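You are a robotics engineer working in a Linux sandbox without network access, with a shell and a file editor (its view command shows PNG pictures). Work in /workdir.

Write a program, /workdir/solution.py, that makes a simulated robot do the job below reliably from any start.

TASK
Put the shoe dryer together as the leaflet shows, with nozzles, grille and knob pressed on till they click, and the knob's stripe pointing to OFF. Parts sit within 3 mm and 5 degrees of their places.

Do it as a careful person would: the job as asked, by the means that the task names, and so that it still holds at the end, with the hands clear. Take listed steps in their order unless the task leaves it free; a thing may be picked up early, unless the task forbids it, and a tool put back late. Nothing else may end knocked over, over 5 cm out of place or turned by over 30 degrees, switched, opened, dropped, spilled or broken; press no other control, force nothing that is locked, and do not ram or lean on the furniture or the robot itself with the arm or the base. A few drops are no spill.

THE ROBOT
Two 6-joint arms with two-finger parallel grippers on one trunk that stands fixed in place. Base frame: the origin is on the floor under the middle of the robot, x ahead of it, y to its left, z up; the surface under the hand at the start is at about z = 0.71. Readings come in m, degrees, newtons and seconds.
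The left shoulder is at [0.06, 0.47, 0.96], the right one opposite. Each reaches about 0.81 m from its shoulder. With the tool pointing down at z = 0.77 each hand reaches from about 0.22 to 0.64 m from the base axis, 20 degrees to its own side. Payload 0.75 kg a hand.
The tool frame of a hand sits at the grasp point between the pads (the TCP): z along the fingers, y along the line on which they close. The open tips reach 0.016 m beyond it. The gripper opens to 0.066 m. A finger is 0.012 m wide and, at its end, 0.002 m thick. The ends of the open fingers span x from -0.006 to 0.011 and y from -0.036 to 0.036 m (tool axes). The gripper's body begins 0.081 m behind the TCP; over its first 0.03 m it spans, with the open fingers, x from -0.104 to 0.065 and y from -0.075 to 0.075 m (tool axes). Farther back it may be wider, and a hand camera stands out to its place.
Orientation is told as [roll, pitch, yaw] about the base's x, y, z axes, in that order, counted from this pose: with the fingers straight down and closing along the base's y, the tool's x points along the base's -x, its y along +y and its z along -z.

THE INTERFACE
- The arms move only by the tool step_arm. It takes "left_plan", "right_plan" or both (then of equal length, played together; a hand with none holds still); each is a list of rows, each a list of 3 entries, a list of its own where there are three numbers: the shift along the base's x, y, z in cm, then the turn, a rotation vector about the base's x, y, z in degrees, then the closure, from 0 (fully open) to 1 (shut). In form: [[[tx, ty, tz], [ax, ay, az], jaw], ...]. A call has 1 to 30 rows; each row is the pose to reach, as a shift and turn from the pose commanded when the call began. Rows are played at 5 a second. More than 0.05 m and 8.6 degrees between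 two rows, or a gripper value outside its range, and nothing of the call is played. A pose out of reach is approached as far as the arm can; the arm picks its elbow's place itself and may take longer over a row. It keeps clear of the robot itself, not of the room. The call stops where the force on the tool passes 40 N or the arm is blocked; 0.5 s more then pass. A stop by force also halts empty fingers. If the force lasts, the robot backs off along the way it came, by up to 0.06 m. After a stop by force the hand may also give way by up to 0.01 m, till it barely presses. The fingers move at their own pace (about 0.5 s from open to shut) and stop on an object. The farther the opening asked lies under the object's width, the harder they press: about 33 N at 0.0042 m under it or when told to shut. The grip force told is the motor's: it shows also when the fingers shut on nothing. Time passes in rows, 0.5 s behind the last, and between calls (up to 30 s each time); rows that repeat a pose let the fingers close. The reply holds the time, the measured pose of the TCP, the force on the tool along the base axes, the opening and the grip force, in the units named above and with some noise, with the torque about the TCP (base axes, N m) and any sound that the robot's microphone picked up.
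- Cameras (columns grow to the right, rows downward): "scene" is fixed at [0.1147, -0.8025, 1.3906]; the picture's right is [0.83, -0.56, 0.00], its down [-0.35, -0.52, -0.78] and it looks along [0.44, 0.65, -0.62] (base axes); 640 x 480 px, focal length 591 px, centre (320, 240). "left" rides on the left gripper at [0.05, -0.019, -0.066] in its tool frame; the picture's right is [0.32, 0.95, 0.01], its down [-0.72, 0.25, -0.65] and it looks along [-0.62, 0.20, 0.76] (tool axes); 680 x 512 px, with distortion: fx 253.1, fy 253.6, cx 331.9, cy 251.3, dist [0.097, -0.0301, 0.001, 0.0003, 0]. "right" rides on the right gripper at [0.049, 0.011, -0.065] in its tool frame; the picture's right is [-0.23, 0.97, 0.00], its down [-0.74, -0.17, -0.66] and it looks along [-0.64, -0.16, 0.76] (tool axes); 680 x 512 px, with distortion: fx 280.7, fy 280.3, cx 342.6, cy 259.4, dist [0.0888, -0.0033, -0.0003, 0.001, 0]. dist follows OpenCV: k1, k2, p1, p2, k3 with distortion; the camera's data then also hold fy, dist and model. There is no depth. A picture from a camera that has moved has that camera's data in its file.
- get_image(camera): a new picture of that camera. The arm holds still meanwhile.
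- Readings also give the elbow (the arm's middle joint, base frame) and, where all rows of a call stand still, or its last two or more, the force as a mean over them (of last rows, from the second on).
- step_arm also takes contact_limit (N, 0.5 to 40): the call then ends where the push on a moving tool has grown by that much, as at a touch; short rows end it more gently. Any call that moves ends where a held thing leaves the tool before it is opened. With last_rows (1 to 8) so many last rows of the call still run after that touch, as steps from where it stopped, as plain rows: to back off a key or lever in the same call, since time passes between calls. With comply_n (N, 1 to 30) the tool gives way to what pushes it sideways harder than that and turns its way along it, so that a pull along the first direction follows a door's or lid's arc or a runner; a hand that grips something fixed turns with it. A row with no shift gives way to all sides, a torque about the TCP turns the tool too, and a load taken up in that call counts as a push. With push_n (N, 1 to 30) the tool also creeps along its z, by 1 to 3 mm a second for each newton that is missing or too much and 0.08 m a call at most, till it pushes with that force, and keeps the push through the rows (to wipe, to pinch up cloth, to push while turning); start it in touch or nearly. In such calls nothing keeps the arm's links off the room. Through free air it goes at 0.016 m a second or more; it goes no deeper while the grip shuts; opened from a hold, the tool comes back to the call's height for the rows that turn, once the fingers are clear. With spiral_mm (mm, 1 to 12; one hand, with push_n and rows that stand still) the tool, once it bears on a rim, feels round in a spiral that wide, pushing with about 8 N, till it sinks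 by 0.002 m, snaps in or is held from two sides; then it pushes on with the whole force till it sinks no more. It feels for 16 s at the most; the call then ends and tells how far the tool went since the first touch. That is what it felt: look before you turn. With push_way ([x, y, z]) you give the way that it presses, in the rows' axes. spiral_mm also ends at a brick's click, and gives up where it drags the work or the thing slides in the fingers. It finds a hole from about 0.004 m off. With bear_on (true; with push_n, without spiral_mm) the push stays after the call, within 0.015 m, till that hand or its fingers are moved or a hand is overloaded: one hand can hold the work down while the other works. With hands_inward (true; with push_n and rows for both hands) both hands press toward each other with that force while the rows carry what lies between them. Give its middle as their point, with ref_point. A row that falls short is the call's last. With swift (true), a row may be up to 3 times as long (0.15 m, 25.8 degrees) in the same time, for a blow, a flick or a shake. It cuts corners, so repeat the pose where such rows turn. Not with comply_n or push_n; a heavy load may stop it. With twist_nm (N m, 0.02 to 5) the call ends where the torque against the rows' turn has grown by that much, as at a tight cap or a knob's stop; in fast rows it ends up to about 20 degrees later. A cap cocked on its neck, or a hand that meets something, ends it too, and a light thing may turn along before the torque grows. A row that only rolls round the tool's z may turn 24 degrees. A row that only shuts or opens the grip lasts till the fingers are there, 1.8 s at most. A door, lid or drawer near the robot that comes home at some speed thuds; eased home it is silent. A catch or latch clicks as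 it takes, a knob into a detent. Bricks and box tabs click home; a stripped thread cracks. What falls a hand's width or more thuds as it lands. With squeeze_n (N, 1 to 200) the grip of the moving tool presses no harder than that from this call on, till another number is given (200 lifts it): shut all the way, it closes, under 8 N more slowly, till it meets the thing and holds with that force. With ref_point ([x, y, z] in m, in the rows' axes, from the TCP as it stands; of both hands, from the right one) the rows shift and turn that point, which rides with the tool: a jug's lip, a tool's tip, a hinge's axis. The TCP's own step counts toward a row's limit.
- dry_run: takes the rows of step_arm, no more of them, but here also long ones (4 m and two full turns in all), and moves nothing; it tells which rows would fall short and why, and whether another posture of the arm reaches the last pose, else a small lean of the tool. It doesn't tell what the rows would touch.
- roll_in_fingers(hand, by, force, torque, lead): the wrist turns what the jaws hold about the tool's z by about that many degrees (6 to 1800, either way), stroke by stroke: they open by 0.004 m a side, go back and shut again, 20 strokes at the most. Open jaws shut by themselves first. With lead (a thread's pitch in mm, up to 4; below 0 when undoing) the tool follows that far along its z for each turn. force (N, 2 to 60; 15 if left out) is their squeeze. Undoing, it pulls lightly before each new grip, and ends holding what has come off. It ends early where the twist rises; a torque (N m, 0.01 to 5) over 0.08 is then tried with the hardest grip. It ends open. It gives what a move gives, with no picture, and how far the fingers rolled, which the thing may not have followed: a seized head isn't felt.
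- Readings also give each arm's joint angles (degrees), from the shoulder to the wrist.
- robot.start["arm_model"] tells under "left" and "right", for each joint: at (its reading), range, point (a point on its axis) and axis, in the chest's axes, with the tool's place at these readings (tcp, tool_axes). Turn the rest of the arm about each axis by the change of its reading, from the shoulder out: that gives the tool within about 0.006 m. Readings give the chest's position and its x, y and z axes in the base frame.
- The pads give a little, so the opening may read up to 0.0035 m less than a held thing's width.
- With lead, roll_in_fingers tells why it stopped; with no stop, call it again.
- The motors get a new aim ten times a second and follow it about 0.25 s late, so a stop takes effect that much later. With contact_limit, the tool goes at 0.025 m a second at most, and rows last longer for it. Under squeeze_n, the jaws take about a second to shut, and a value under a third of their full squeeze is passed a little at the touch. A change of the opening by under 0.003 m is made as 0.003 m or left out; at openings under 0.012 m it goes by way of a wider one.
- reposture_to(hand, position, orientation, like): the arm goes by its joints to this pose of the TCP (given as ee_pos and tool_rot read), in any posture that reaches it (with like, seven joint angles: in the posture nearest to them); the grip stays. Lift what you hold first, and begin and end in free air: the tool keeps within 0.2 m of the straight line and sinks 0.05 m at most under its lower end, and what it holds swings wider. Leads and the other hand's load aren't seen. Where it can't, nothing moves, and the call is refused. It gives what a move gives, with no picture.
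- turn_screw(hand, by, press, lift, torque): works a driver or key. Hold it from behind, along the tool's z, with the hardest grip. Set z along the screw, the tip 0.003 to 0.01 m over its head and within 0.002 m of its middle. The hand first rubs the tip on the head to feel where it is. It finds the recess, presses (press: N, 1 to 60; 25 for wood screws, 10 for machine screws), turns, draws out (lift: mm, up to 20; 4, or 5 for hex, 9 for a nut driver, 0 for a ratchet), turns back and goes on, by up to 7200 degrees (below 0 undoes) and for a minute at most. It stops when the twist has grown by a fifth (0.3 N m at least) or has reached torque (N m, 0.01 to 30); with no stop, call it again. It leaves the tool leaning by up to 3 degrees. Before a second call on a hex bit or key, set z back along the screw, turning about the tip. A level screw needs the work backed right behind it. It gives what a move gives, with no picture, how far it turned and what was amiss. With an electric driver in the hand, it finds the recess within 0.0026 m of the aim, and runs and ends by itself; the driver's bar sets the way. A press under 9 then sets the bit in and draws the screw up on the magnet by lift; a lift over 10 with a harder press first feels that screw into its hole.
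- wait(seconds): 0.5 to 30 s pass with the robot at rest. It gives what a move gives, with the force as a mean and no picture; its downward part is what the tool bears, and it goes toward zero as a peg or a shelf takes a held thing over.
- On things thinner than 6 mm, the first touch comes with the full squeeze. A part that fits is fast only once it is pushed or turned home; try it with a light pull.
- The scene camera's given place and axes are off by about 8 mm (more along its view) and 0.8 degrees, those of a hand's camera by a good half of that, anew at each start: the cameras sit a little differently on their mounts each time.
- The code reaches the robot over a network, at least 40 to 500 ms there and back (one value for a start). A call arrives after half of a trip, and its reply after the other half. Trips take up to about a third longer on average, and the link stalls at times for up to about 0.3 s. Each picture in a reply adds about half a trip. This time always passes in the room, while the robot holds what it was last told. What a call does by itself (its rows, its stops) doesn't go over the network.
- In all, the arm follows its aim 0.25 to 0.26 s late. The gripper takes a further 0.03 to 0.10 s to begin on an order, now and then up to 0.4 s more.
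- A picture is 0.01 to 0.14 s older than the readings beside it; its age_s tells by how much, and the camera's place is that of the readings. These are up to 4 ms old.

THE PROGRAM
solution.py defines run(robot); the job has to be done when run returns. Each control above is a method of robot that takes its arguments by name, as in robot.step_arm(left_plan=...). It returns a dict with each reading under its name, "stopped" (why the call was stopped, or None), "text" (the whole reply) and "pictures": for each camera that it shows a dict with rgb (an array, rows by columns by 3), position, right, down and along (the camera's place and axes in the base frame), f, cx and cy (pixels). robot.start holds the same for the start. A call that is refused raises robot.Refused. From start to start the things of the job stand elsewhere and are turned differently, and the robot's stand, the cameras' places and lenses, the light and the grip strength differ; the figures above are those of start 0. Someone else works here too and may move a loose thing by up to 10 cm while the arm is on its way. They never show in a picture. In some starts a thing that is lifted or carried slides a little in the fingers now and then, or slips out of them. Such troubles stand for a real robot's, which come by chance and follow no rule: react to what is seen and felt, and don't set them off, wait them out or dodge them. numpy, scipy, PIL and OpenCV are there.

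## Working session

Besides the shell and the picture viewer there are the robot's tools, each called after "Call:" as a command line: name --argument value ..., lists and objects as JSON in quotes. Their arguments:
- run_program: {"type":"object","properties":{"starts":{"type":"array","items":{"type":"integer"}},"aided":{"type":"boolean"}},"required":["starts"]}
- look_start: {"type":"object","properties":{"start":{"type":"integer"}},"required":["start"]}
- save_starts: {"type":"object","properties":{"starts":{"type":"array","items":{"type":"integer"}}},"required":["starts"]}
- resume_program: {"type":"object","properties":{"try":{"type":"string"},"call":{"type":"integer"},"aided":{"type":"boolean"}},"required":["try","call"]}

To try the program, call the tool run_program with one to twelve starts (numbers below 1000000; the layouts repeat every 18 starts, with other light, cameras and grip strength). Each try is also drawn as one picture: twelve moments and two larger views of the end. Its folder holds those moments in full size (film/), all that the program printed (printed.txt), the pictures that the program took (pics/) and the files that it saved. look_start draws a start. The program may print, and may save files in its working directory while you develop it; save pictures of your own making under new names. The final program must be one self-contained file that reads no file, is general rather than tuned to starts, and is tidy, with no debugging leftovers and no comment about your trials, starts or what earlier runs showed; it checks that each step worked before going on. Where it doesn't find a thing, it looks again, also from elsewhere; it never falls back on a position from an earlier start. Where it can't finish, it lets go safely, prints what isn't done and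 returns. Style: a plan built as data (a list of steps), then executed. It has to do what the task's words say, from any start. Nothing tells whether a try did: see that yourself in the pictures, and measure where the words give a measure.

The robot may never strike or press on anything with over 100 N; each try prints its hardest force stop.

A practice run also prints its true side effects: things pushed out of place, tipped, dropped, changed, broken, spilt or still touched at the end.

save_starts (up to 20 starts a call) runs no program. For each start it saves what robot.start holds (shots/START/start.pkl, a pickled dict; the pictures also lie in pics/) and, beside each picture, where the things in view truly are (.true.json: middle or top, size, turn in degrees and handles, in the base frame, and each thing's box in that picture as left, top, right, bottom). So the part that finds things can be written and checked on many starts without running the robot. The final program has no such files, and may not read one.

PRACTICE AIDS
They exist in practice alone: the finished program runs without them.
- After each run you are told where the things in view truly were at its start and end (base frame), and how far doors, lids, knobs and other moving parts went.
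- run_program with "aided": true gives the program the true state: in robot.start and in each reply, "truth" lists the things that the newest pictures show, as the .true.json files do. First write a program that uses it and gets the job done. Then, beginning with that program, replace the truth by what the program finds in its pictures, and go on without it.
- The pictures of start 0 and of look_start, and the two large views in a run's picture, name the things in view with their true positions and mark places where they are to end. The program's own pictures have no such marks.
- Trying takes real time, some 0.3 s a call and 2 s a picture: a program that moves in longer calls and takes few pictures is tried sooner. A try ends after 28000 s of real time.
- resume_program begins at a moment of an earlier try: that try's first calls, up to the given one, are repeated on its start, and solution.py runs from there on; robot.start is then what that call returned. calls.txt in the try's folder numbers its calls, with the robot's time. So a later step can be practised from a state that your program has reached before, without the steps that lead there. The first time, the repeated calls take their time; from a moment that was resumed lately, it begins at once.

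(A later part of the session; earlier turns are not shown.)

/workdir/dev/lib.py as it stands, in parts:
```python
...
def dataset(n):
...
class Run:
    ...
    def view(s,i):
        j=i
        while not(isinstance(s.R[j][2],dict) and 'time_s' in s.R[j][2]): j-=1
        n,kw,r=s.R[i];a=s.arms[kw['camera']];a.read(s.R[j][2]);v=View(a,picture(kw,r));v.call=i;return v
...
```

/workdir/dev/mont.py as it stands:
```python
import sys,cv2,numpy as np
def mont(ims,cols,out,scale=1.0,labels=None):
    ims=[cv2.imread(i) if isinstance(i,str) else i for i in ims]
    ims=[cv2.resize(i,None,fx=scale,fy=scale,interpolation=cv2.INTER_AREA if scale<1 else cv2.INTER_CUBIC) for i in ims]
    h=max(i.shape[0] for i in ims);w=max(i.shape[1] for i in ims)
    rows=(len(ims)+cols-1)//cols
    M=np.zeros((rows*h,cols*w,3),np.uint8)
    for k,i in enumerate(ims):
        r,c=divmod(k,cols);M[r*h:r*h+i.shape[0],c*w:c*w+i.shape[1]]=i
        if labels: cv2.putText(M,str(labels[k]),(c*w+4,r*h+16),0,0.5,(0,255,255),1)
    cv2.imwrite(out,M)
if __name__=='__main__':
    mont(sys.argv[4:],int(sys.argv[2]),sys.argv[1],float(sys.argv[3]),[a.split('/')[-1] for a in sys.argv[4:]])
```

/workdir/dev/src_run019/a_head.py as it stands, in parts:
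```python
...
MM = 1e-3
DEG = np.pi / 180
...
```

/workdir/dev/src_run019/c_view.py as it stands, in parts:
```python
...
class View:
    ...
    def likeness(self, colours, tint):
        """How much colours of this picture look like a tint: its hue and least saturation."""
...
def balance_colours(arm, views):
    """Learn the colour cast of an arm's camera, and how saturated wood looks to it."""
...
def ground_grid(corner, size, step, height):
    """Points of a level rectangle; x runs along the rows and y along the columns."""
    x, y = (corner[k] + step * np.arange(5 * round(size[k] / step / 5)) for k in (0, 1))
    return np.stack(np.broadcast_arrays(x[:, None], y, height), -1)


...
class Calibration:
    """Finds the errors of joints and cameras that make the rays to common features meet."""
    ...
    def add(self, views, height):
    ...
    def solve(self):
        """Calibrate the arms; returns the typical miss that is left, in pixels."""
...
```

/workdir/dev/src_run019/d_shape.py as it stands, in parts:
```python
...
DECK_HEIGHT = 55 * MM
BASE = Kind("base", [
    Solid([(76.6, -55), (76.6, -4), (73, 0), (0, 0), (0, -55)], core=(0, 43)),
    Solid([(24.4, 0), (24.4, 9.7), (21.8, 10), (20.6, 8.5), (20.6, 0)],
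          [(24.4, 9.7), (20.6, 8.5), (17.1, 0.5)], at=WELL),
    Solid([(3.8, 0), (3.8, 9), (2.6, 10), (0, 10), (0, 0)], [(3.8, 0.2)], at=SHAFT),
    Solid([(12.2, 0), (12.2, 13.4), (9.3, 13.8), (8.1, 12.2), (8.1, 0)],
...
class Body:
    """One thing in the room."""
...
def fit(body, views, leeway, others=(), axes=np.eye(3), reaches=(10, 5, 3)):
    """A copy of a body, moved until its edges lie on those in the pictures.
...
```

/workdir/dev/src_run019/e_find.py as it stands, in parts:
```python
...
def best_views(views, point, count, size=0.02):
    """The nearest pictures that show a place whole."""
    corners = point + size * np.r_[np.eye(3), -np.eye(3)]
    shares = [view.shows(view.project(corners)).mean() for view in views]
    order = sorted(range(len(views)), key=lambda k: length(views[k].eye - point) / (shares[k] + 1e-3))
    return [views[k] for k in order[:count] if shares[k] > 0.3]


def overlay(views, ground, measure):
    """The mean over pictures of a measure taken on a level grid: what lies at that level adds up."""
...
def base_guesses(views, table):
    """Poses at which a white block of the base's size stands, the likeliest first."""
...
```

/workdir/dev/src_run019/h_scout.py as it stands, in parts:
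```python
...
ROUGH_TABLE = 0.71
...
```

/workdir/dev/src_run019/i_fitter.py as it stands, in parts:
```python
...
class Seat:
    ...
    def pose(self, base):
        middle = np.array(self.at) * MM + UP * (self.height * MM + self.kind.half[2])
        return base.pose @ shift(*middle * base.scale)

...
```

```bash
cd /workdir && cat src/c_view.py
```

```text
# ---------------------------------------------------------------- pictures

# Cross-sections of a finger: z, its x range, and its y range outward from the pad.
FINGER = np.array([[17, -2.4, 7.8, 0, 1.6], [-30, -21, 17.2, 5, 23], [-38, -24, 23, 4, 26],
                   [-60, -33, 28, 0, 32], [-100, -33, 22, 0, 42]]) * MM


def sample(image, pixels):
    """Interpolated image values at pixels of any array shape; zero outside the image."""
    flat = pixels.reshape(-1, 2).astype("f4")
    grid = np.vstack([flat, np.zeros((1024 - len(flat) % 1024, 2), "f4")]).reshape(-1, 1024, 2)
    values = cv2.remap(image, grid, None, cv2.INTER_LINEAR).reshape((-1,) + image.shape[2:])
    return values[:len(flat)].reshape(pixels.shape[:-1] + image.shape[2:])


class View:
    """A hand camera's picture with its lens, its place and the part hidden by the fingers."""

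    def __init__(self, arm, picture):
        self.arm, self.q, self.width, self.rgb = arm, arm.q, arm.width, picture["rgb"]
        self.focal = np.array([picture["f"], picture.get("fy", picture["f"])])
        self.centre = np.array([picture["cx"], picture["cy"]]) - 0.5
        self.distortion = np.array(picture.get("dist", np.zeros(5)), float)
        told = shift(*picture["position"])
        axes = np.array([picture["right"], picture["down"], picture["along"]])
        told[:3, :3] = Rotation.from_matrix(axes.T).as_matrix()
        self.bracket = inverse(arm.tool_at(self.q, as_read=True)) @ told
        self.locate()

    def locate(self):
        """Place the picture by its arm's present calibration."""
        self.tool = self.arm.tool_at(self.q)
        self.pose = self.tool @ self.bracket @ self.arm.mount
        self.eye = self.pose[:3, 3]
        hidden = np.zeros(self.rgb.shape[:2], "u1")
        for side, pair in itertools.product((-1, 1), zip(FINGER, FINGER[1:])):
            corners = np.array([[x, side * (self.width / 2 + y), row[0]]
                                for row in np.linspace(*pair, 8) for x in row[1:3] for y in row[3:]])
            local = to_local(self.pose, to_world(self.tool, corners))
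            local[:, 2] = np.maximum(local[:, 2], 3 * MM)
            cv2.fillConvexPoly(hidden, cv2.convexHull(self.pixels(local).astype("i4")), 1)
        hidden[[0, -1]] = hidden[:, [0, -1]] = 1
        self.clear = 1 - cv2.dilate(hidden, np.ones((11, 11), "u1"))

    def pixels(self, local):
        x, y = (local[..., k] / np.maximum(local[..., 2], 1e-5) for k in (0, 1))
        k1, k2, p1, p2, k3 = self.distortion
        r2 = np.minimum(x * x + y * y, 3.2)
        gain = 1 + r2 * (k1 + r2 * (k2 + r2 * k3)) + 2 * np.clip(p1 * y + p2 * x, -0.1, 0.1)
        return np.stack([x * gain + p2 * r2, y * gain + p1 * r2], -1) * self.focal + self.centre

    def project(self, points):
        return self.pixels(to_local(self.pose, points))

    def rays(self, pixels):
        """Unit directions of pixels in the camera's axes."""
        lens = np.array([[self.focal[0], 0, self.centre[0]], [0, self.focal[1], self.centre[1]], [0, 0, 1]])
        flat = cv2.undistortPointsIter(np.asarray(pixels, float).reshape(-1, 1, 2), lens,
                                       self.distortion, None, None, (3, 50, 1e-7))[:, 0]
        return unit(np.c_[flat, np.ones(len(flat))])

    def shows(self, pixels):
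        return sample(self.clear, pixels) > 0

    def from_above(self, ground):
        """The picture laid on a level grid, and how well each cell is seen (0 to 1)."""
        coarse, size = ground[2::5, 2::5], ground.shape[1::-1]
        source = cv2.resize(self.project(coarse).astype("f4"), size)
        sight = self.eye - coarse
        worth = np.clip((0.6 - length(sight)) / 0.3, 0, 1) * np.clip(3 * unit(sight)[..., 2] - 0.9, 0, 1)
        clear = cv2.remap(self.clear, source, None, cv2.INTER_NEAREST)
        return cv2.remap(self.rgb, source, None, cv2.INTER_CUBIC), cv2.resize(worth.astype("f4"), size) * clear

    def likeness(self, colours, tint):
        """How much colours of this picture look like a tint: its hue and least saturation."""
        hue, saturation = hue_and_saturation(colours / self.arm.white)
        if tint is None:
            return np.clip(2 - 2 * saturation / self.arm.wood, 0, 1)
        least = tint[1] or 1.45 * self.arm.wood
        return (np.clip(0.5 + 2 * (saturation / least - 1), 0, 1)
                * np.clip(3.2 - np.abs(wrapped(hue - tint[0])) / (10 * DEG), 0, 1))


def hue_and_saturation(colours):
    red, green, blue = np.moveaxis(np.log(colours + 10), -1, 0)
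    u, v = (red - green) / 2 ** 0.5, (red + green - 2 * blue) / 6 ** 0.5
    return np.arctan2(v, u), np.hypot(u, v)


def balance_colours(arm, views):
    """Learn the colour cast of an arm's camera, and how saturated wood looks to it."""
    colours = np.vstack([cv2.resize(view.rgb, None, fx=1 / 8, fy=1 / 8, interpolation=cv2.INTER_AREA)
                         .reshape(-1, 3) for view in views if view.arm is arm]).astype("f4")
    bright = colours[(colours.min(1) > 0.6 * np.percentile(colours.min(1), 99)) & (colours.max(1) < 250)]
    bright /= bright.mean(1, keepdims=True)
    for reach in (0.25, 0.15, 0.1, 0.06, 0.06):
        arm.white = bright[length(bright - arm.white) < reach].mean(0)
    hue, saturation = hue_and_saturation(colours[colours[:, 0] > 110] / arm.white)
    woody = saturation[(np.abs(hue - 66 * DEG) < 12 * DEG) & (saturation > 0.15)]
    if len(woody):
        arm.wood = float(np.clip(np.median(woody), 0.22, 0.45))


def ground_grid(corner, size, step, height):
    """Points of a level rectangle; x runs along the rows and y along the columns."""
    x, y = (corner[k] + step * np.arange(5 * round(size[k] / step / 5)) for k in (0, 1))
    return np.stack(np.broadcast_arrays(x[:, None], y, height), -1)


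# ---------------------------------------------------------------- self-calibration

ERROR_SPREAD = np.r_[np.array([0.6, 0.6, 0.6, 2, 2, 2]) * DEG, [5 * MM] * 3, [0.35 * DEG] * 3,
                     [2 * MM] * 3, [0.2 * DEG] * 3]


def landmarks(view, height):
    """Rays and descriptors of features in a picture, as taken and as seen from straight above."""
    sift = cv2.SIFT_create(1200, contrastThreshold=0.012, edgeThreshold=8)
    step = 0.8 * MM
    ground = ground_grid((0.15, view.eye[1] - 0.45), (0.75, 0.9), step, height)
    plan, worth = view.from_above(ground)
    layers = [(view.rgb, view.clear, lambda at: at),
              (plan, (worth > 0.03).astype("u1"),
               lambda at: view.project(ground[0, 0] + np.c_[at[:, ::-1], 0 * at[:, 0]] * step))]
    found = []
    for image, mask, to_picture in layers:
        grey = cv2.cvtColor(image, cv2.COLOR_RGB2GRAY)
        spots, marks = sift.detectAndCompute(grey, cv2.erode(mask, np.ones((5, 5), "u1")))
        if len(spots) < 2:
            found.append(None)
            continue
        rays = view.rays(to_picture(np.array([spot.pt for spot in spots]) - 0.25))
        found.append((rays, np.sqrt(marks / marks.sum(1, keepdims=True))))
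    return found


def shared_rays(first, second):
    """The rays of the features that two pictures have in common, n x 2 x 3."""
    pairs = [np.zeros((0, 2, 3))]
    for a, b in zip(first, second):
        if a and b:
            likeness = a[1] @ b[1].T
            rows, best, back = np.arange(len(likeness)), likeness.argmax(1), likeness.argmax(0)
            top = likeness[rows, best]
            likeness[rows, best] = 0
            sure = (back[best] == rows) & (top > 0.88) & (1 - top < 0.55 * (1 - likeness.max(1)))
            pairs.append(np.stack([a[0][sure], b[0][best[sure]]], 1))
    pairs = np.vstack(pairs)
    if len(pairs) < 12:
        return pairs[:0]
    flat = pairs[..., :2] / pairs[..., 2:]
    agree = cv2.findEssentialMat(flat[:, 0].copy(), flat[:, 1].copy(), np.eye(3),
                                 cv2.USAC_DEFAULT, 0.999, 1.5 / 260)[1]
    return pairs[agree.ravel() > 0] if agree is not None and agree.sum() >= 10 else pairs[:0]


class Calibration:
    """Finds the errors of joints and cameras that make the rays to common features meet."""

    def __init__(self, arms):
        self.arms, self.views, self.features, self.pairs = arms, [], [], []

    def add(self, views, height):
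        for view in views:
            features = landmarks(view, height)
            for index, other in enumerate(self.features):
                rays = shared_rays(other, features)
                if len(rays):
                    self.pairs.append((index, len(self.views), rays[::1 + len(rays) // 150]))
            self.views.append(view)
            self.features.append(features)

    def misses(self, errors):
        """By how many pixels each pair of rays fails to meet."""
        poses = np.zeros((len(self.views), 4, 4))
        for arm, own in zip(self.arms, errors.reshape(-1, 18)):
            arm.correct(own)
            mine = [k for k, view in enumerate(self.views) if view.arm is arm]
            poses[mine] = (arm.tool_at(np.array([self.views[k].q for k in mine]))
                           @ np.array([self.views[k].bracket for k in mine]) @ arm.mount)
        a, b = (np.vstack([pair[2][:, k] @ poses[pair[k], :3, :3].T for pair in self.pairs]) for k in (0, 1))
        base = np.repeat(unit(np.array([poses[i, :3, 3] - poses[j, :3, 3] for i, j, _ in self.pairs])),
                         [len(pair[2]) for pair in self.pairs], axis=0)
        spread = 2.01 - (base * a).sum(1) ** 2 - (base * b).sum(1) ** 2
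        return 260 * (base * np.cross(a, b)).sum(1) / np.sqrt(spread)

    def solve(self):
        """Calibrate the arms; returns the typical miss that is left, in pixels."""
        errors = np.concatenate([arm.errors for arm in self.arms])
        prior = np.tile(1 / ERROR_SPREAD ** 2, len(self.arms))
        for _ in range(30):
            miss = self.misses(errors)
            slopes = np.array([self.misses(errors + step) - miss for step in 1e-6 * np.eye(len(errors))]) / 1e-6
            scale = 2.5 * np.median(np.abs(miss))
            weighted = slopes / (scale ** 2 + miss ** 2) * 0.3
            change = np.linalg.solve(weighted @ slopes.T + np.diag(prior), weighted @ miss + prior * errors)
            errors = errors - change
            if np.abs(change).max() < 3e-5:
                break
        miss = np.median(np.abs(self.misses(errors)))
        for view in self.views:
            view.locate()
        return miss

    def reframe(self, move):
        """Move the frame that the arms and their pictures are placed in."""
        for arm in self.arms:
            arm.correct(np.r_[arm.errors[:12], twist_of(shift(*-arm.shoulder) @ move @ arm.root)])
        for view in self.views:
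            view.locate()

    def cloud(self):
        """Where the features lie whose rays cross cleanly."""
        points = []
        for i, j, rays in self.pairs:
            first, second = self.views[i], self.views[j]
            a, b = rays[:, 0] @ first.pose[:3, :3].T, rays[:, 1] @ second.pose[:3, :3].T
            normal, base = np.cross(a, b), second.eye - first.eye
            along = (np.cross(base, b) * normal).sum(1) / (length(normal) ** 2 + 1e-9)
            clean = (length(normal) > 0.15) & (np.abs(unit(normal) @ base) < 0.7 * MM) & (along > 0.05)
            points.append((first.eye + a * along[:, None])[clean])
        return np.vstack(points)
```

```bash
cd /workdir && cat src/d_shape.py
```

```text
# ---------------------------------------------------------------- shapes

CORNERS = np.array([[1, 1], [-1, 1], [-1, -1], [1, -1], [1, 1]])


class Solid:
    """A profile (r, z) swept round an upright axis, or round a rectangle with half sides `core`.

    The profile climbs the outer wall first; `rims` are its corners that show as edges.  In mm."""

    CELL, BORDER = 0.25 * MM, 40

    def __init__(self, profile, rims=(), core=None, at=(0, 0, 0)):
        profile = np.array(profile) * MM
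        self.rims, self.at = np.array(rims) * MM, np.array(at) * MM
        self.core = None if core is None else np.array(core) * MM
        self.wall = profile[:profile[:, 1].argmax() + 1]
        low, high = profile.min(0), profile.max(0)
        self.middle = self.at + UP * (low[1] + high[1]) / 2
        self.bound = np.hypot(high[0] if core is None else length(self.core + high[0]), (high[1] - low[1]) / 2)
        self.origin = np.array([0, low[1] - self.BORDER * self.CELL])
        self.cells = ((high - self.origin) / self.CELL).astype(int) + self.BORDER
        inside = np.zeros(self.cells[::-1] + 1, "u1")
        cv2.fillPoly(inside, [np.round((profile - self.origin) / self.CELL).astype("i4")], 1)
        self.field = (self.CELL * (ndimage.distance_transform_edt(1 - inside)
                                   - ndimage.distance_transform_edt(inside))).astype("f4")

    def shifted(self, offset):
        twin = copy.copy(self)
        twin.at, twin.middle = self.at + offset, self.middle + offset
        return twin

    def distance(self, points):
        """Signed distance of points from the surface."""
        p = points - self.at
        r = length(p[..., :2]) if self.core is None else np.maximum(np.abs(p[..., :2]) - self.core, 0).max(-1)
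        cells = (np.stack([r, p[..., 2]], -1) - self.origin) / self.CELL
        within = np.clip(cells, 0, self.cells)
        return sample(self.field, within) + length(cells - within) * self.CELL

    def hides(self, points, eye):
        """Which points the solid hides from an eye."""
        way, offset = unit(eye - points), self.middle - points
        nearest = (offset * way).sum(-1)
        chord = np.sqrt(np.maximum(self.bound ** 2 + nearest ** 2 - length(offset) ** 2, 0))
        begin, end = np.maximum(nearest - chord, MM), np.minimum(nearest + chord, length(eye - points))
        hidden = end > begin
        if hidden.any():
            steps = begin[hidden, None] + (end - begin)[hidden, None] * np.linspace(0, 1, 32) ** 1.4
            depth = self.distance(points[hidden, None] + steps[..., None] * way[hidden, None])
            hidden[hidden] = depth.min(1) < -0.6 * MM
        return hidden

    def edges(self, eye, spacing):
        """Points and directions along the rims and along the wall's outline, seen from an eye."""
        lines = []
        for r, z in self.rims:
            if self.core is None:
                angles = np.linspace(0, 2 * np.pi, 49)
                lines.append(np.c_[r * np.cos(angles), r * np.sin(angles), np.full(49, z)])
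            else:
                lines.append(np.c_[CORNERS * (self.core + r), np.full(5, z)])
        if self.core is None:
            r, z = resampled(self.wall, 4 * len(self.wall) - 3).T
            x, y, height = eye - self.at
            cosine = (r + np.gradient(r, z) * (height - z)) / (np.hypot(x, y) + 1e-9)
            r, z, cosine = (value[np.abs(cosine) < 1] for value in (r, z, cosine))
            for side in (-1, 1) if len(r) > 1 else ():
                angles = np.arctan2(y, x) + side * np.arccos(cosine)
                lines.append(np.c_[r * np.cos(angles), r * np.sin(angles), z])
        else:
            lines += [np.c_[sign * (self.core + self.wall[:, :1]), self.wall[:, 1]] for sign in CORNERS[:4]]
        starts = np.vstack([line[:-1] for line in lines])
        steps = np.vstack([np.diff(line, axis=0) for line in lines])
        spans = length(np.cross(steps, unit(self.at + starts + steps / 2 - eye))) + 1e-9
        ends = np.cumsum(spans)
        marks = np.arange(spacing / 2, ends[-1], spacing)
        k = np.searchsorted(ends, marks)
        return self.at + starts[k] + steps[k] * (1 - (ends[k] - marks) / spans[k])[:, None], unit(steps[k])


@dataclass(eq=False)
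class Kind:
    """A kind of thing; a part's own frame lies at its middle, with z up as assembled."""
    name: str
    solids: list
    tint: tuple = None          # hue and least saturation (0: more than wood's); None for grey
    two_ended: bool = False     # fits either way up
    is_part: bool = True

    @property
    def half(self):
        """Half of its size along its own axes."""
        solid = self.solids[0]
        core = np.zeros(2) if solid.core is None else solid.core
        return np.r_[core + solid.wall[:, 0].max(), np.ptp(solid.wall[:, 1]) / 2]

    @property
    def is_round(self):
        return self.solids[0].core is None


def part_kind(name, profile, rims, core=None, **traits):
    height = max(z for _, z in profile)
    return Kind(name, [Solid(profile, rims, core, (0, 0, -height / 2))], **traits)


CARTRIDGE = part_kind("cartridge", [(7.4, 0), (7.4, 38.2), (0, 38.2), (0, 0)], [(7.4, 0.3), (7.4, 37.9)],
                      core=(0, 6.7), tint=(121 * DEG, 0.16), two_ended=True)
FILTER = part_kind("filter", [(20.05, 0), (20.05, 18.1), (0, 18.1), (0, 0)], [(20.1, 0.8), (20.1, 17.3)],
                   tint=(240 * DEG, 0.17), two_ended=True)
KNOB = part_kind("knob", [(15.3, 0), (15.3, 18.1), (14, 19.1), (0, 19.1), (0, 11), (4, 11), (4, 0)],
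                 [(15.1, 0.3), (13.9, 19.1), (4.2, 0)])
STRIPE = Solid([(1.5, -1), (1.5, 0), (0, 0), (0, -1)], [(1.5, 0)], (4.55, 0), (7.8, 0, 9.9))
KNOB.solids.append(STRIPE)
GRILLE = part_kind("grille", [(27.9, 0), (27.9, 22), (0, 22), (0, 19), (24.8, 19), (24.8, 0)],
                   [(27.9, 0.2), (27.8, 21.9), (21.1, 21.7), (16.2, 22), (13.4, 21.9), (7.8, 22),
                    (24.8, 0), (21.1, 19), (16.2, 19), (13.4, 19), (7.8, 19)])
CUP = part_kind("drip cup", [(26.8, 0), (26.8, 17.2), (24.1, 17.2), (24.1, 4), (18.2, 4), (18.2, 0)],
                [(26.6, 0.2), (26.7, 17.1), (24.1, 17), (18.1, 1.7)])
PIPE = part_kind("pipe", [(12.1, 0), (13.3, 1.3), (13.3, 113.5), (12.1, 114.8), (10.3, 114.8), (10.3, 0)],
                 [(13.3, 1.3), (13.3, 113.5), (10.3, 114.8), (10.3, 0)], tint=(200 * DEG, 0.14))
NOZZLE = part_kind("nozzle",
                   [(18.2, 0), (18.2, 30.9), (15.4, 40.2), (8.7, 46), (0, 46), (0, 14), (13.7, 14), (14.6, 0)],
                   [(18.2, 0.1), (18.2, 13.4), (8.7, 46), (14.6, 0)], tint=(75 * DEG, 0))

# The base's own frame lies in the middle of its deck, with x toward the sockets.
SOCKETS = [(38.5, y, 0) for y in (-89.05, -29.7, 29.7, 89.05)]
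WELL, SHAFT, SLOT = (-38.1, 71.7, 0), (-42.95, -71.8, 0), (-38.1, 0, 0)
DECK_HEIGHT = 55 * MM
BASE = Kind("base", [
    Solid([(76.6, -55), (76.6, -4), (73, 0), (0, 0), (0, -55)], core=(0, 43)),
    Solid([(24.4, 0), (24.4, 9.7), (21.8, 10), (20.6, 8.5), (20.6, 0)],
          [(24.4, 9.7), (20.6, 8.5), (17.1, 0.5)], at=WELL),
    Solid([(3.8, 0), (3.8, 9), (2.6, 10), (0, 10), (0, 0)], [(3.8, 0.2)], at=SHAFT),
    Solid([(12.2, 0), (12.2, 13.4), (9.3, 13.8), (8.1, 12.2), (8.1, 0)],
          [(12.2, 13.4), (8.1, 12.2)], (0, 6.65), SLOT),
    *(Solid([(17.8, 0), (17.8, 27.4), (16, 28.8), (13.7, 26), (13.7, 0)],
            [(17.85, 27.4), (13.65, 26), (11.4, 0.6)], at=at) for at in SOCKETS)], is_part=False)


@dataclass(eq=False)
class Body:
    """One thing in the room."""
    kind: Kind
    pose: np.ndarray
    scale: float
    shown: int = 0              # how many edge points the last fit looked for
    match: float = 0.0          # the share of them that it found
    seat: "Seat" = None         # where it sits on the base
    lost: bool = False          # it is no longer at its pose
    doubts: int = 0             # how often it has seemed so in this place

    @property
    def centre(self):
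        return self.pose[:3, 3]

    @property
    def half(self):
        return self.kind.half * self.scale

    def moved_to(self, pose):
        return Body(self.kind, pose, self.scale)

    def lose(self):
        self.seat, self.lost, self.doubts = None, True, self.doubts + 1

    def doubt(self, seen, least=0.17, patience=1):
        """Count as lost if a fit hardly finds its edges, unless searches have belied that so often."""
        if seen.shown >= 35 and seen.match < least and self.doubts < patience:
            trace("LOST", self.kind.name, self.centre * 100, seen.match, seen.shown)  # DEV
            self.lose()

    def depth(self):
        """How far its lowest point lies under its middle."""
        up = np.abs(self.pose[2, :3])
        return self.half @ ([length(up[:2]), 0, up[2]] if self.kind.is_round else up)

    def distance(self, points):
        local = to_local(self.pose, points) / self.scale
        return self.scale * np.min([solid.distance(local) for solid in self.kind.solids], 0)

    def hides(self, points, eye):
        local, eye = (to_local(self.pose, p) / self.scale for p in (points, eye))
        return np.any([solid.hides(local, eye) for solid in self.kind.solids], 0)

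    def edges(self, view, others):
        """Points and directions of the edges that a picture should show."""
        eye = to_local(self.pose, view.eye) / self.scale
        spacing = max(1.3 * MM, 0.014 * length(eye)) * (1 if self.kind.is_part else 1.5)
        found = [solid.edges(eye, spacing) for solid in self.kind.solids if len(solid.rims)]
        points = to_world(self.pose, self.scale * np.vstack([f[0] for f in found]))
        ways = np.vstack([f[1] for f in found]) @ self.pose[:3, :3].T
        seen = view.shows(view.project(points))
        sight = self.centre - view.eye
        for body in [self, *others]:
            offset = body.centre - view.eye
            aside = length(offset - sight * np.clip(offset @ sight / (sight @ sight), 0, 1))
            if aside < length(body.half) + length(self.half) and seen.any():
                seen[seen] = ~body.hides(points[seen], view.eye)
        return points[seen], ways[seen]


# ---------------------------------------------------------------- fitting shapes to pictures

PIXEL = 1 / 300     # the angle in which edge offsets are counted


def edge_evidence(body, view, others, reach):
    """Scan a picture across the edges of a body, `reach` pixels to either side.

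    Gives the edge points, by how many pixels each moves as it is shifted, and the edges met:
    on which scan, at what offset, and how convincing."""
    points, ways = body.edges(view, others)
    rays = unit(points - view.eye)
    grain = np.maximum(PIXEL * length(points - view.eye), 0.1 * MM * reach)[:, None]
    across = unit(np.cross(rays, ways))
    offsets = np.arange(-reach - 3, reach + 3.1, 0.6)
    middle = view.project(points)
    step, along = (view.project(points + grain * way) - middle for way in (across, np.cross(across, rays)))
    scan = middle[:, None] + offsets[:, None] * step[:, None]
    colours = sample(view.rgb, scan + np.array([-1, 0, 1])[:, None, None, None] * along[:, None]).mean(0, dtype="f4")
    slope = length(ndimage.gaussian_filter1d(colours, 1.0, axis=1, order=1))
    peaks = (slope == ndimage.maximum_filter1d(slope, 3)) & (slope > 0.4 * ndimage.maximum_filter1d(slope, 11))
    scans, at = np.nonzero((peaks & view.shows(scan))[:, 4:-4])
    at += 4
    before, top, after = (slope[scans, at + k] for k in (-1, 0, 1))
    offset = offsets[at] + 0.3 * (after - before) / (2 * top - before - after + 1e-6)
    contrast = top / (colours[scans, at].mean(-1) + 40)
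    strength = contrast ** 2 / (contrast ** 2 + (0.04 if body.kind.is_part else 0.025) ** 2)
    if body.kind.is_part:
        behind, ahead = (view.likeness(colours[scans, at + k], body.kind.tint) for k in (-4, 4))
        spread = across @ np.vstack([rays, unit(body.centre - view.eye)]).T / PIXEL
        outward = (spread.max(1) < 1).astype(int) - (spread.min(1) > -1)
        drop = np.clip(2 * outward[scans] * (behind - ahead) + (0.2 if body.kind.tint else 1), 0, 1)
        strength *= 0.1 + 0.9 * np.sqrt(np.maximum(behind, ahead)) * np.where(outward[scans], drop, 1)
    return points, across / grain, scans, offset, strength


def fit(body, views, leeway, others=(), axes=np.eye(3), reaches=(10, 5, 3)):
    """A copy of a body, moved until its edges lie on those in the pictures.

    `leeway` tells how far it may be off: along the axes (mm), about them (degrees) and in size (%)."""
    others = [other for other in others if other is not body]
    body = body.moved_to(body.pose)
    prior = np.diag(1 / (np.array(leeway) * ([MM] * 3 + [DEG] * 3 + [0.01]) + 1e-6) ** 2)
    total = np.zeros(7)
    for reach in reaches:
        if body.kind is KNOB and reach < 6:
            body.pose = stripe_pose(body, views)
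        points, gains, scans, offsets, strengths = zip(*(edge_evidence(body, v, others, reach) for v in views))
        firsts = np.cumsum([0, *map(len, points)])
        scans = np.concatenate([scan + first for scan, first in zip(scans, firsts)])
        points, gains, offsets, strengths = map(np.concatenate, (points, gains, offsets, strengths))
        levers = points - body.centre
        slopes = np.c_[gains @ axes, np.cross(levers, gains) @ axes, (gains * levers).sum(1)]
        change = np.zeros(7)
        for blur in np.geomspace(0.5 * reach, max(0.7, 0.15 * reach), 10):
            pull = strengths * np.exp(-0.5 * ((offsets - (slopes @ change)[scans]) / blur) ** 2)
            found = np.bincount(scans, pull, len(points))
            weight = 0.3 / (found + 0.25) / max(1, blur)
            change = np.linalg.solve((slopes.T * weight * found) @ slopes + prior,
                                     slopes.T @ (weight * np.bincount(scans, pull * offsets, len(points)))
                                     - prior @ total)
        total += change
        body.pose = (shift(*body.centre) @ nudge(np.r_[axes @ change[:3], axes @ change[3:6]])
                     @ shift(*-body.centre) @ body.pose)
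        body.scale *= 1 + change[6]
    if body.kind is KNOB:
        body.pose = body.pose @ turn("z", stripe_slant(body, views))
    body.shown, body.match = len(points), np.minimum(found, 1).sum() / (len(points) + 8)
    return body


def best_fit(body, poses, views, leeway, others=(), **manner):
    """The best of the fits of a body that begin at several poses."""
    others = [other for other in others if other is not body]
    return max((fit(body.moved_to(pose), views, leeway, others, **manner) for pose in poses),
               key=lambda trial: trial.match)


def likelier(expected, other, margin=0.1):
    """Of two fits the expected one, unless the other is clearly better."""
    return other if other.match > expected.match + margin else expected


def stripe_pose(knob, views):
    """The knob's pose, turned round or over until its x axis runs along the bright stripe, if that shows."""
    angles = np.arange(-180, 180, 2) * DEG
    spokes = turn("z", angles)[:, None, :3, 0] * np.linspace(6, 13, 8)[:, None] * MM + STRIPE.at * UP
    for pose, least in ((knob.pose, 8), (knob.pose @ turn("x", np.pi), 20)):
        levels = [np.median(sample(view.rgb, view.project(to_world(pose, spokes * knob.scale))).min(-1), 1)
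                  for view in views if to_local(pose, view.eye)[2] > 0.02] or [0 * angles]
        glow = np.mean([level - ndimage.grey_opening(level, 25, mode="wrap") for level in levels], 0)
        glow = ndimage.gaussian_filter1d(glow, 4, mode="wrap")
        if glow.max() > least:
            return pose @ turn("z", angles[glow.argmax()])
    return knob.pose


def stripe_slant(knob, views):
    """By what small angle the stripe's middle line still runs off the knob's x axis."""
    x, y = np.mgrid[3:12.1:0.5, -4.5:4.51:0.1]
    grid = to_world(knob.pose, (np.stack([x, y, 0 * x], -1) * MM + STRIPE.at * UP) * knob.scale)
    total, weight = 0.0, 1 / (6 * DEG) ** 2
    for view in views:
        pixels = view.project(grid)
        level = sample(view.rgb, pixels).mean(-1)
        low, high = np.percentile(level, (35, 88), axis=1, keepdims=True)
        if to_local(knob.pose, view.eye)[2] > 0.03 and view.shows(pixels).all() and (high - low).min() > 12:
            bright = np.clip(2 * (level - low) / (high - low) - 0.5, 0, 1)
            line, scatter = np.polyfit(x[:, 0], (bright * y).sum(1) / bright.sum(1), 1, full=True)[:2]
            doubt = (4 * DEG * length(view.eye - knob.centre)) ** 2 + 0.02 * scatter[0]
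            total, weight = total + line[0] / doubt, weight + 1 / doubt
    return total / weight
```

View /workdir/runs/019_start76/film.png

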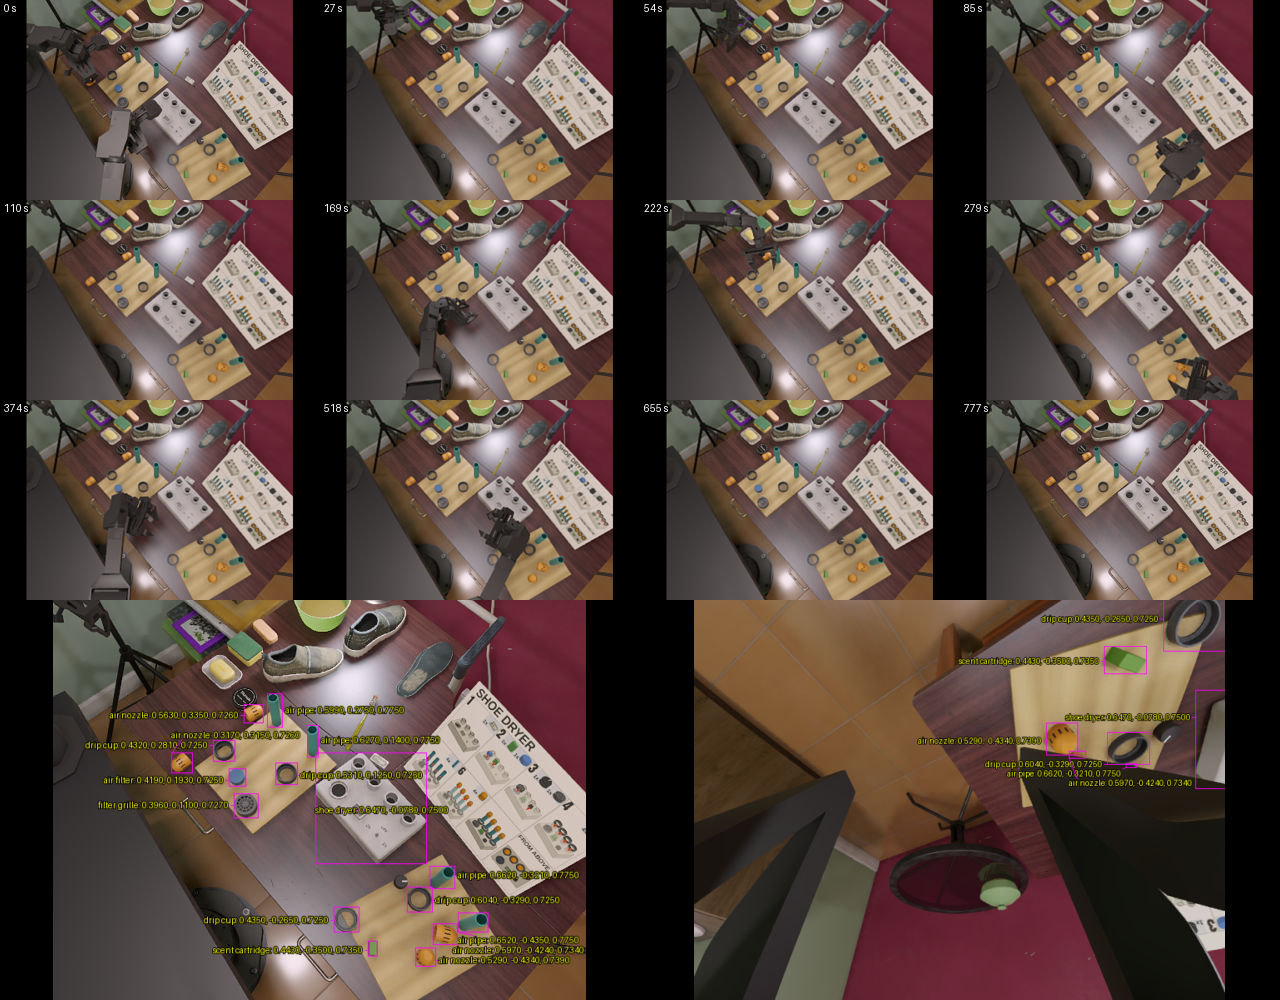

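```bash
cd /workdir && cat > dev/t_76.py <<'E'
from lib import *
arms,V,truth=dataset('019_start76')
print(len(V))
views=V[32:58]
for a in arms: balance_colours(a,views)
cal=Calibration(arms);cal.add(views,ROUGH_TABLE+.02);print(cal.solve())
pickle.dump([a.errors for a in arms],open('/tmp/e76.pkl','wb'))
print([t for t in truth if 'dryer' in t['name']])
table=ROUGH_TABLE
G=base_guesses(views,table)
for g in G[:12]:
    bv=best_views(views,g[:3,3],10,.05)
    seen=fit(Body(BASE,g,1.0),bv or views,[12,12,10,1,1,6,3],reaches=(14,9,5,3))
    print(g[:3,3]*100,np.arctan2(g[1,0],g[0,0])/DEG,len(bv),'->',seen.centre*100,np.arctan2(seen.pose[1,0],seen.pose[0,0])/DEG,seen.match,seen.scale)
def whiteness(view, plan):
    glare = np.percentile(view.rgb[::8, ::8, 1], 97)
    return view.likeness(plan, None) * np.clip(3 * plan[..., 1] / glare - 1.2, 0, 1)
ground = ground_grid((0.16,-0.68),(0.8,1.32), 4*MM, table + 0.9 * DECK_HEIGHT)
w=overlay(views,ground,whiteness)
cv2.imwrite('/tmp/a.png',cv2.resize((np.clip(w,0,1)*255).astype('u1'),None,fx=3,fy=3))
E
python dev/t_76.py
```

```text
162
0.2244780754354064
[{'name': 'shoe dryer', 'centre': [0.556, -0.096, 0.75], 'size': [0.247, 0.158, 0.085], 'yaw': -84.0, 'tilt': 0, 'foot_top_z': [0.707, 0.792]}, {'name': 'shoe dryer', 'centre': [0.647, -0.078, 0.75], 'size': [0.247, 0.158, 0.085], 'yaw': -87.0, 'tilt': 0, 'foot_top_z': [0.707, 0.792]}]
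[ 64.40 -12.40  76.50] -87.0 8 -> [ 63.72 -12.54  76.63] -85.41531238832387 0.2050587675212365 1.07450139815817
[ 64.40 -12.40  76.50] 93.0 8 -> [ 64.25 -12.05  77.07] 94.07029019939986 0.15243708135056097 1.0389649406465316
[64.00 -2.00 76.50] -90.0 10 -> [62.68 -1.55 77.26] -91.48147043610543 0.19711041616033803 0.967743217755333
[64.00 -2.00 76.50] 90.0 10 -> [65.05 -2.10 76.39] 90.3272581928853 0.23899853408358065 1.005283130403738
[ 63.40 -12.45  76.50] -87.0 9 -> [ 63.52 -12.32  76.34] -87.94902419951396 0.1900134334689976 1.026453201876288
[ 63.40 -12.45  76.50] 93.0 9 -> [ 64.00 -11.91  76.05] 94.8553668934342 0.1535021577823126 1.059994686107109
[63.00 -2.00 76.50] -90.0 10 -> [62.49 -1.60 76.89] -92.44154860321323 0.18540019072674369 0.9925456363004491
[63.00 -2.00 76.50] 90.0 10 -> [62.45 -2.03 76.35] 87.94509833456056 0.15087156155159034 0.9875364527272779
[ 65.40 -12.35  76.50] -87.0 8 -> [ 65.79 -12.68  76.41] -87.58940057734071 0.21640272273274352 1.0373840543589534
[ 65.40 -12.35  76.50] 93.0 8 -> [ 64.55 -12.27  76.93] 91.647344072201 0.16862791778949895 1.046278496386813
[65.00 -2.00 76.50] -90.0 10 -> [65.69 -1.52 76.31] -94.71032946557303 0.16213191698267435 1.0043851575250462
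[65.00 -2.00 76.50] 90.0 10 -> [65.02 -2.00 76.46] 89.21907991571626 0.23081642110223854 0.9873939995765376
```

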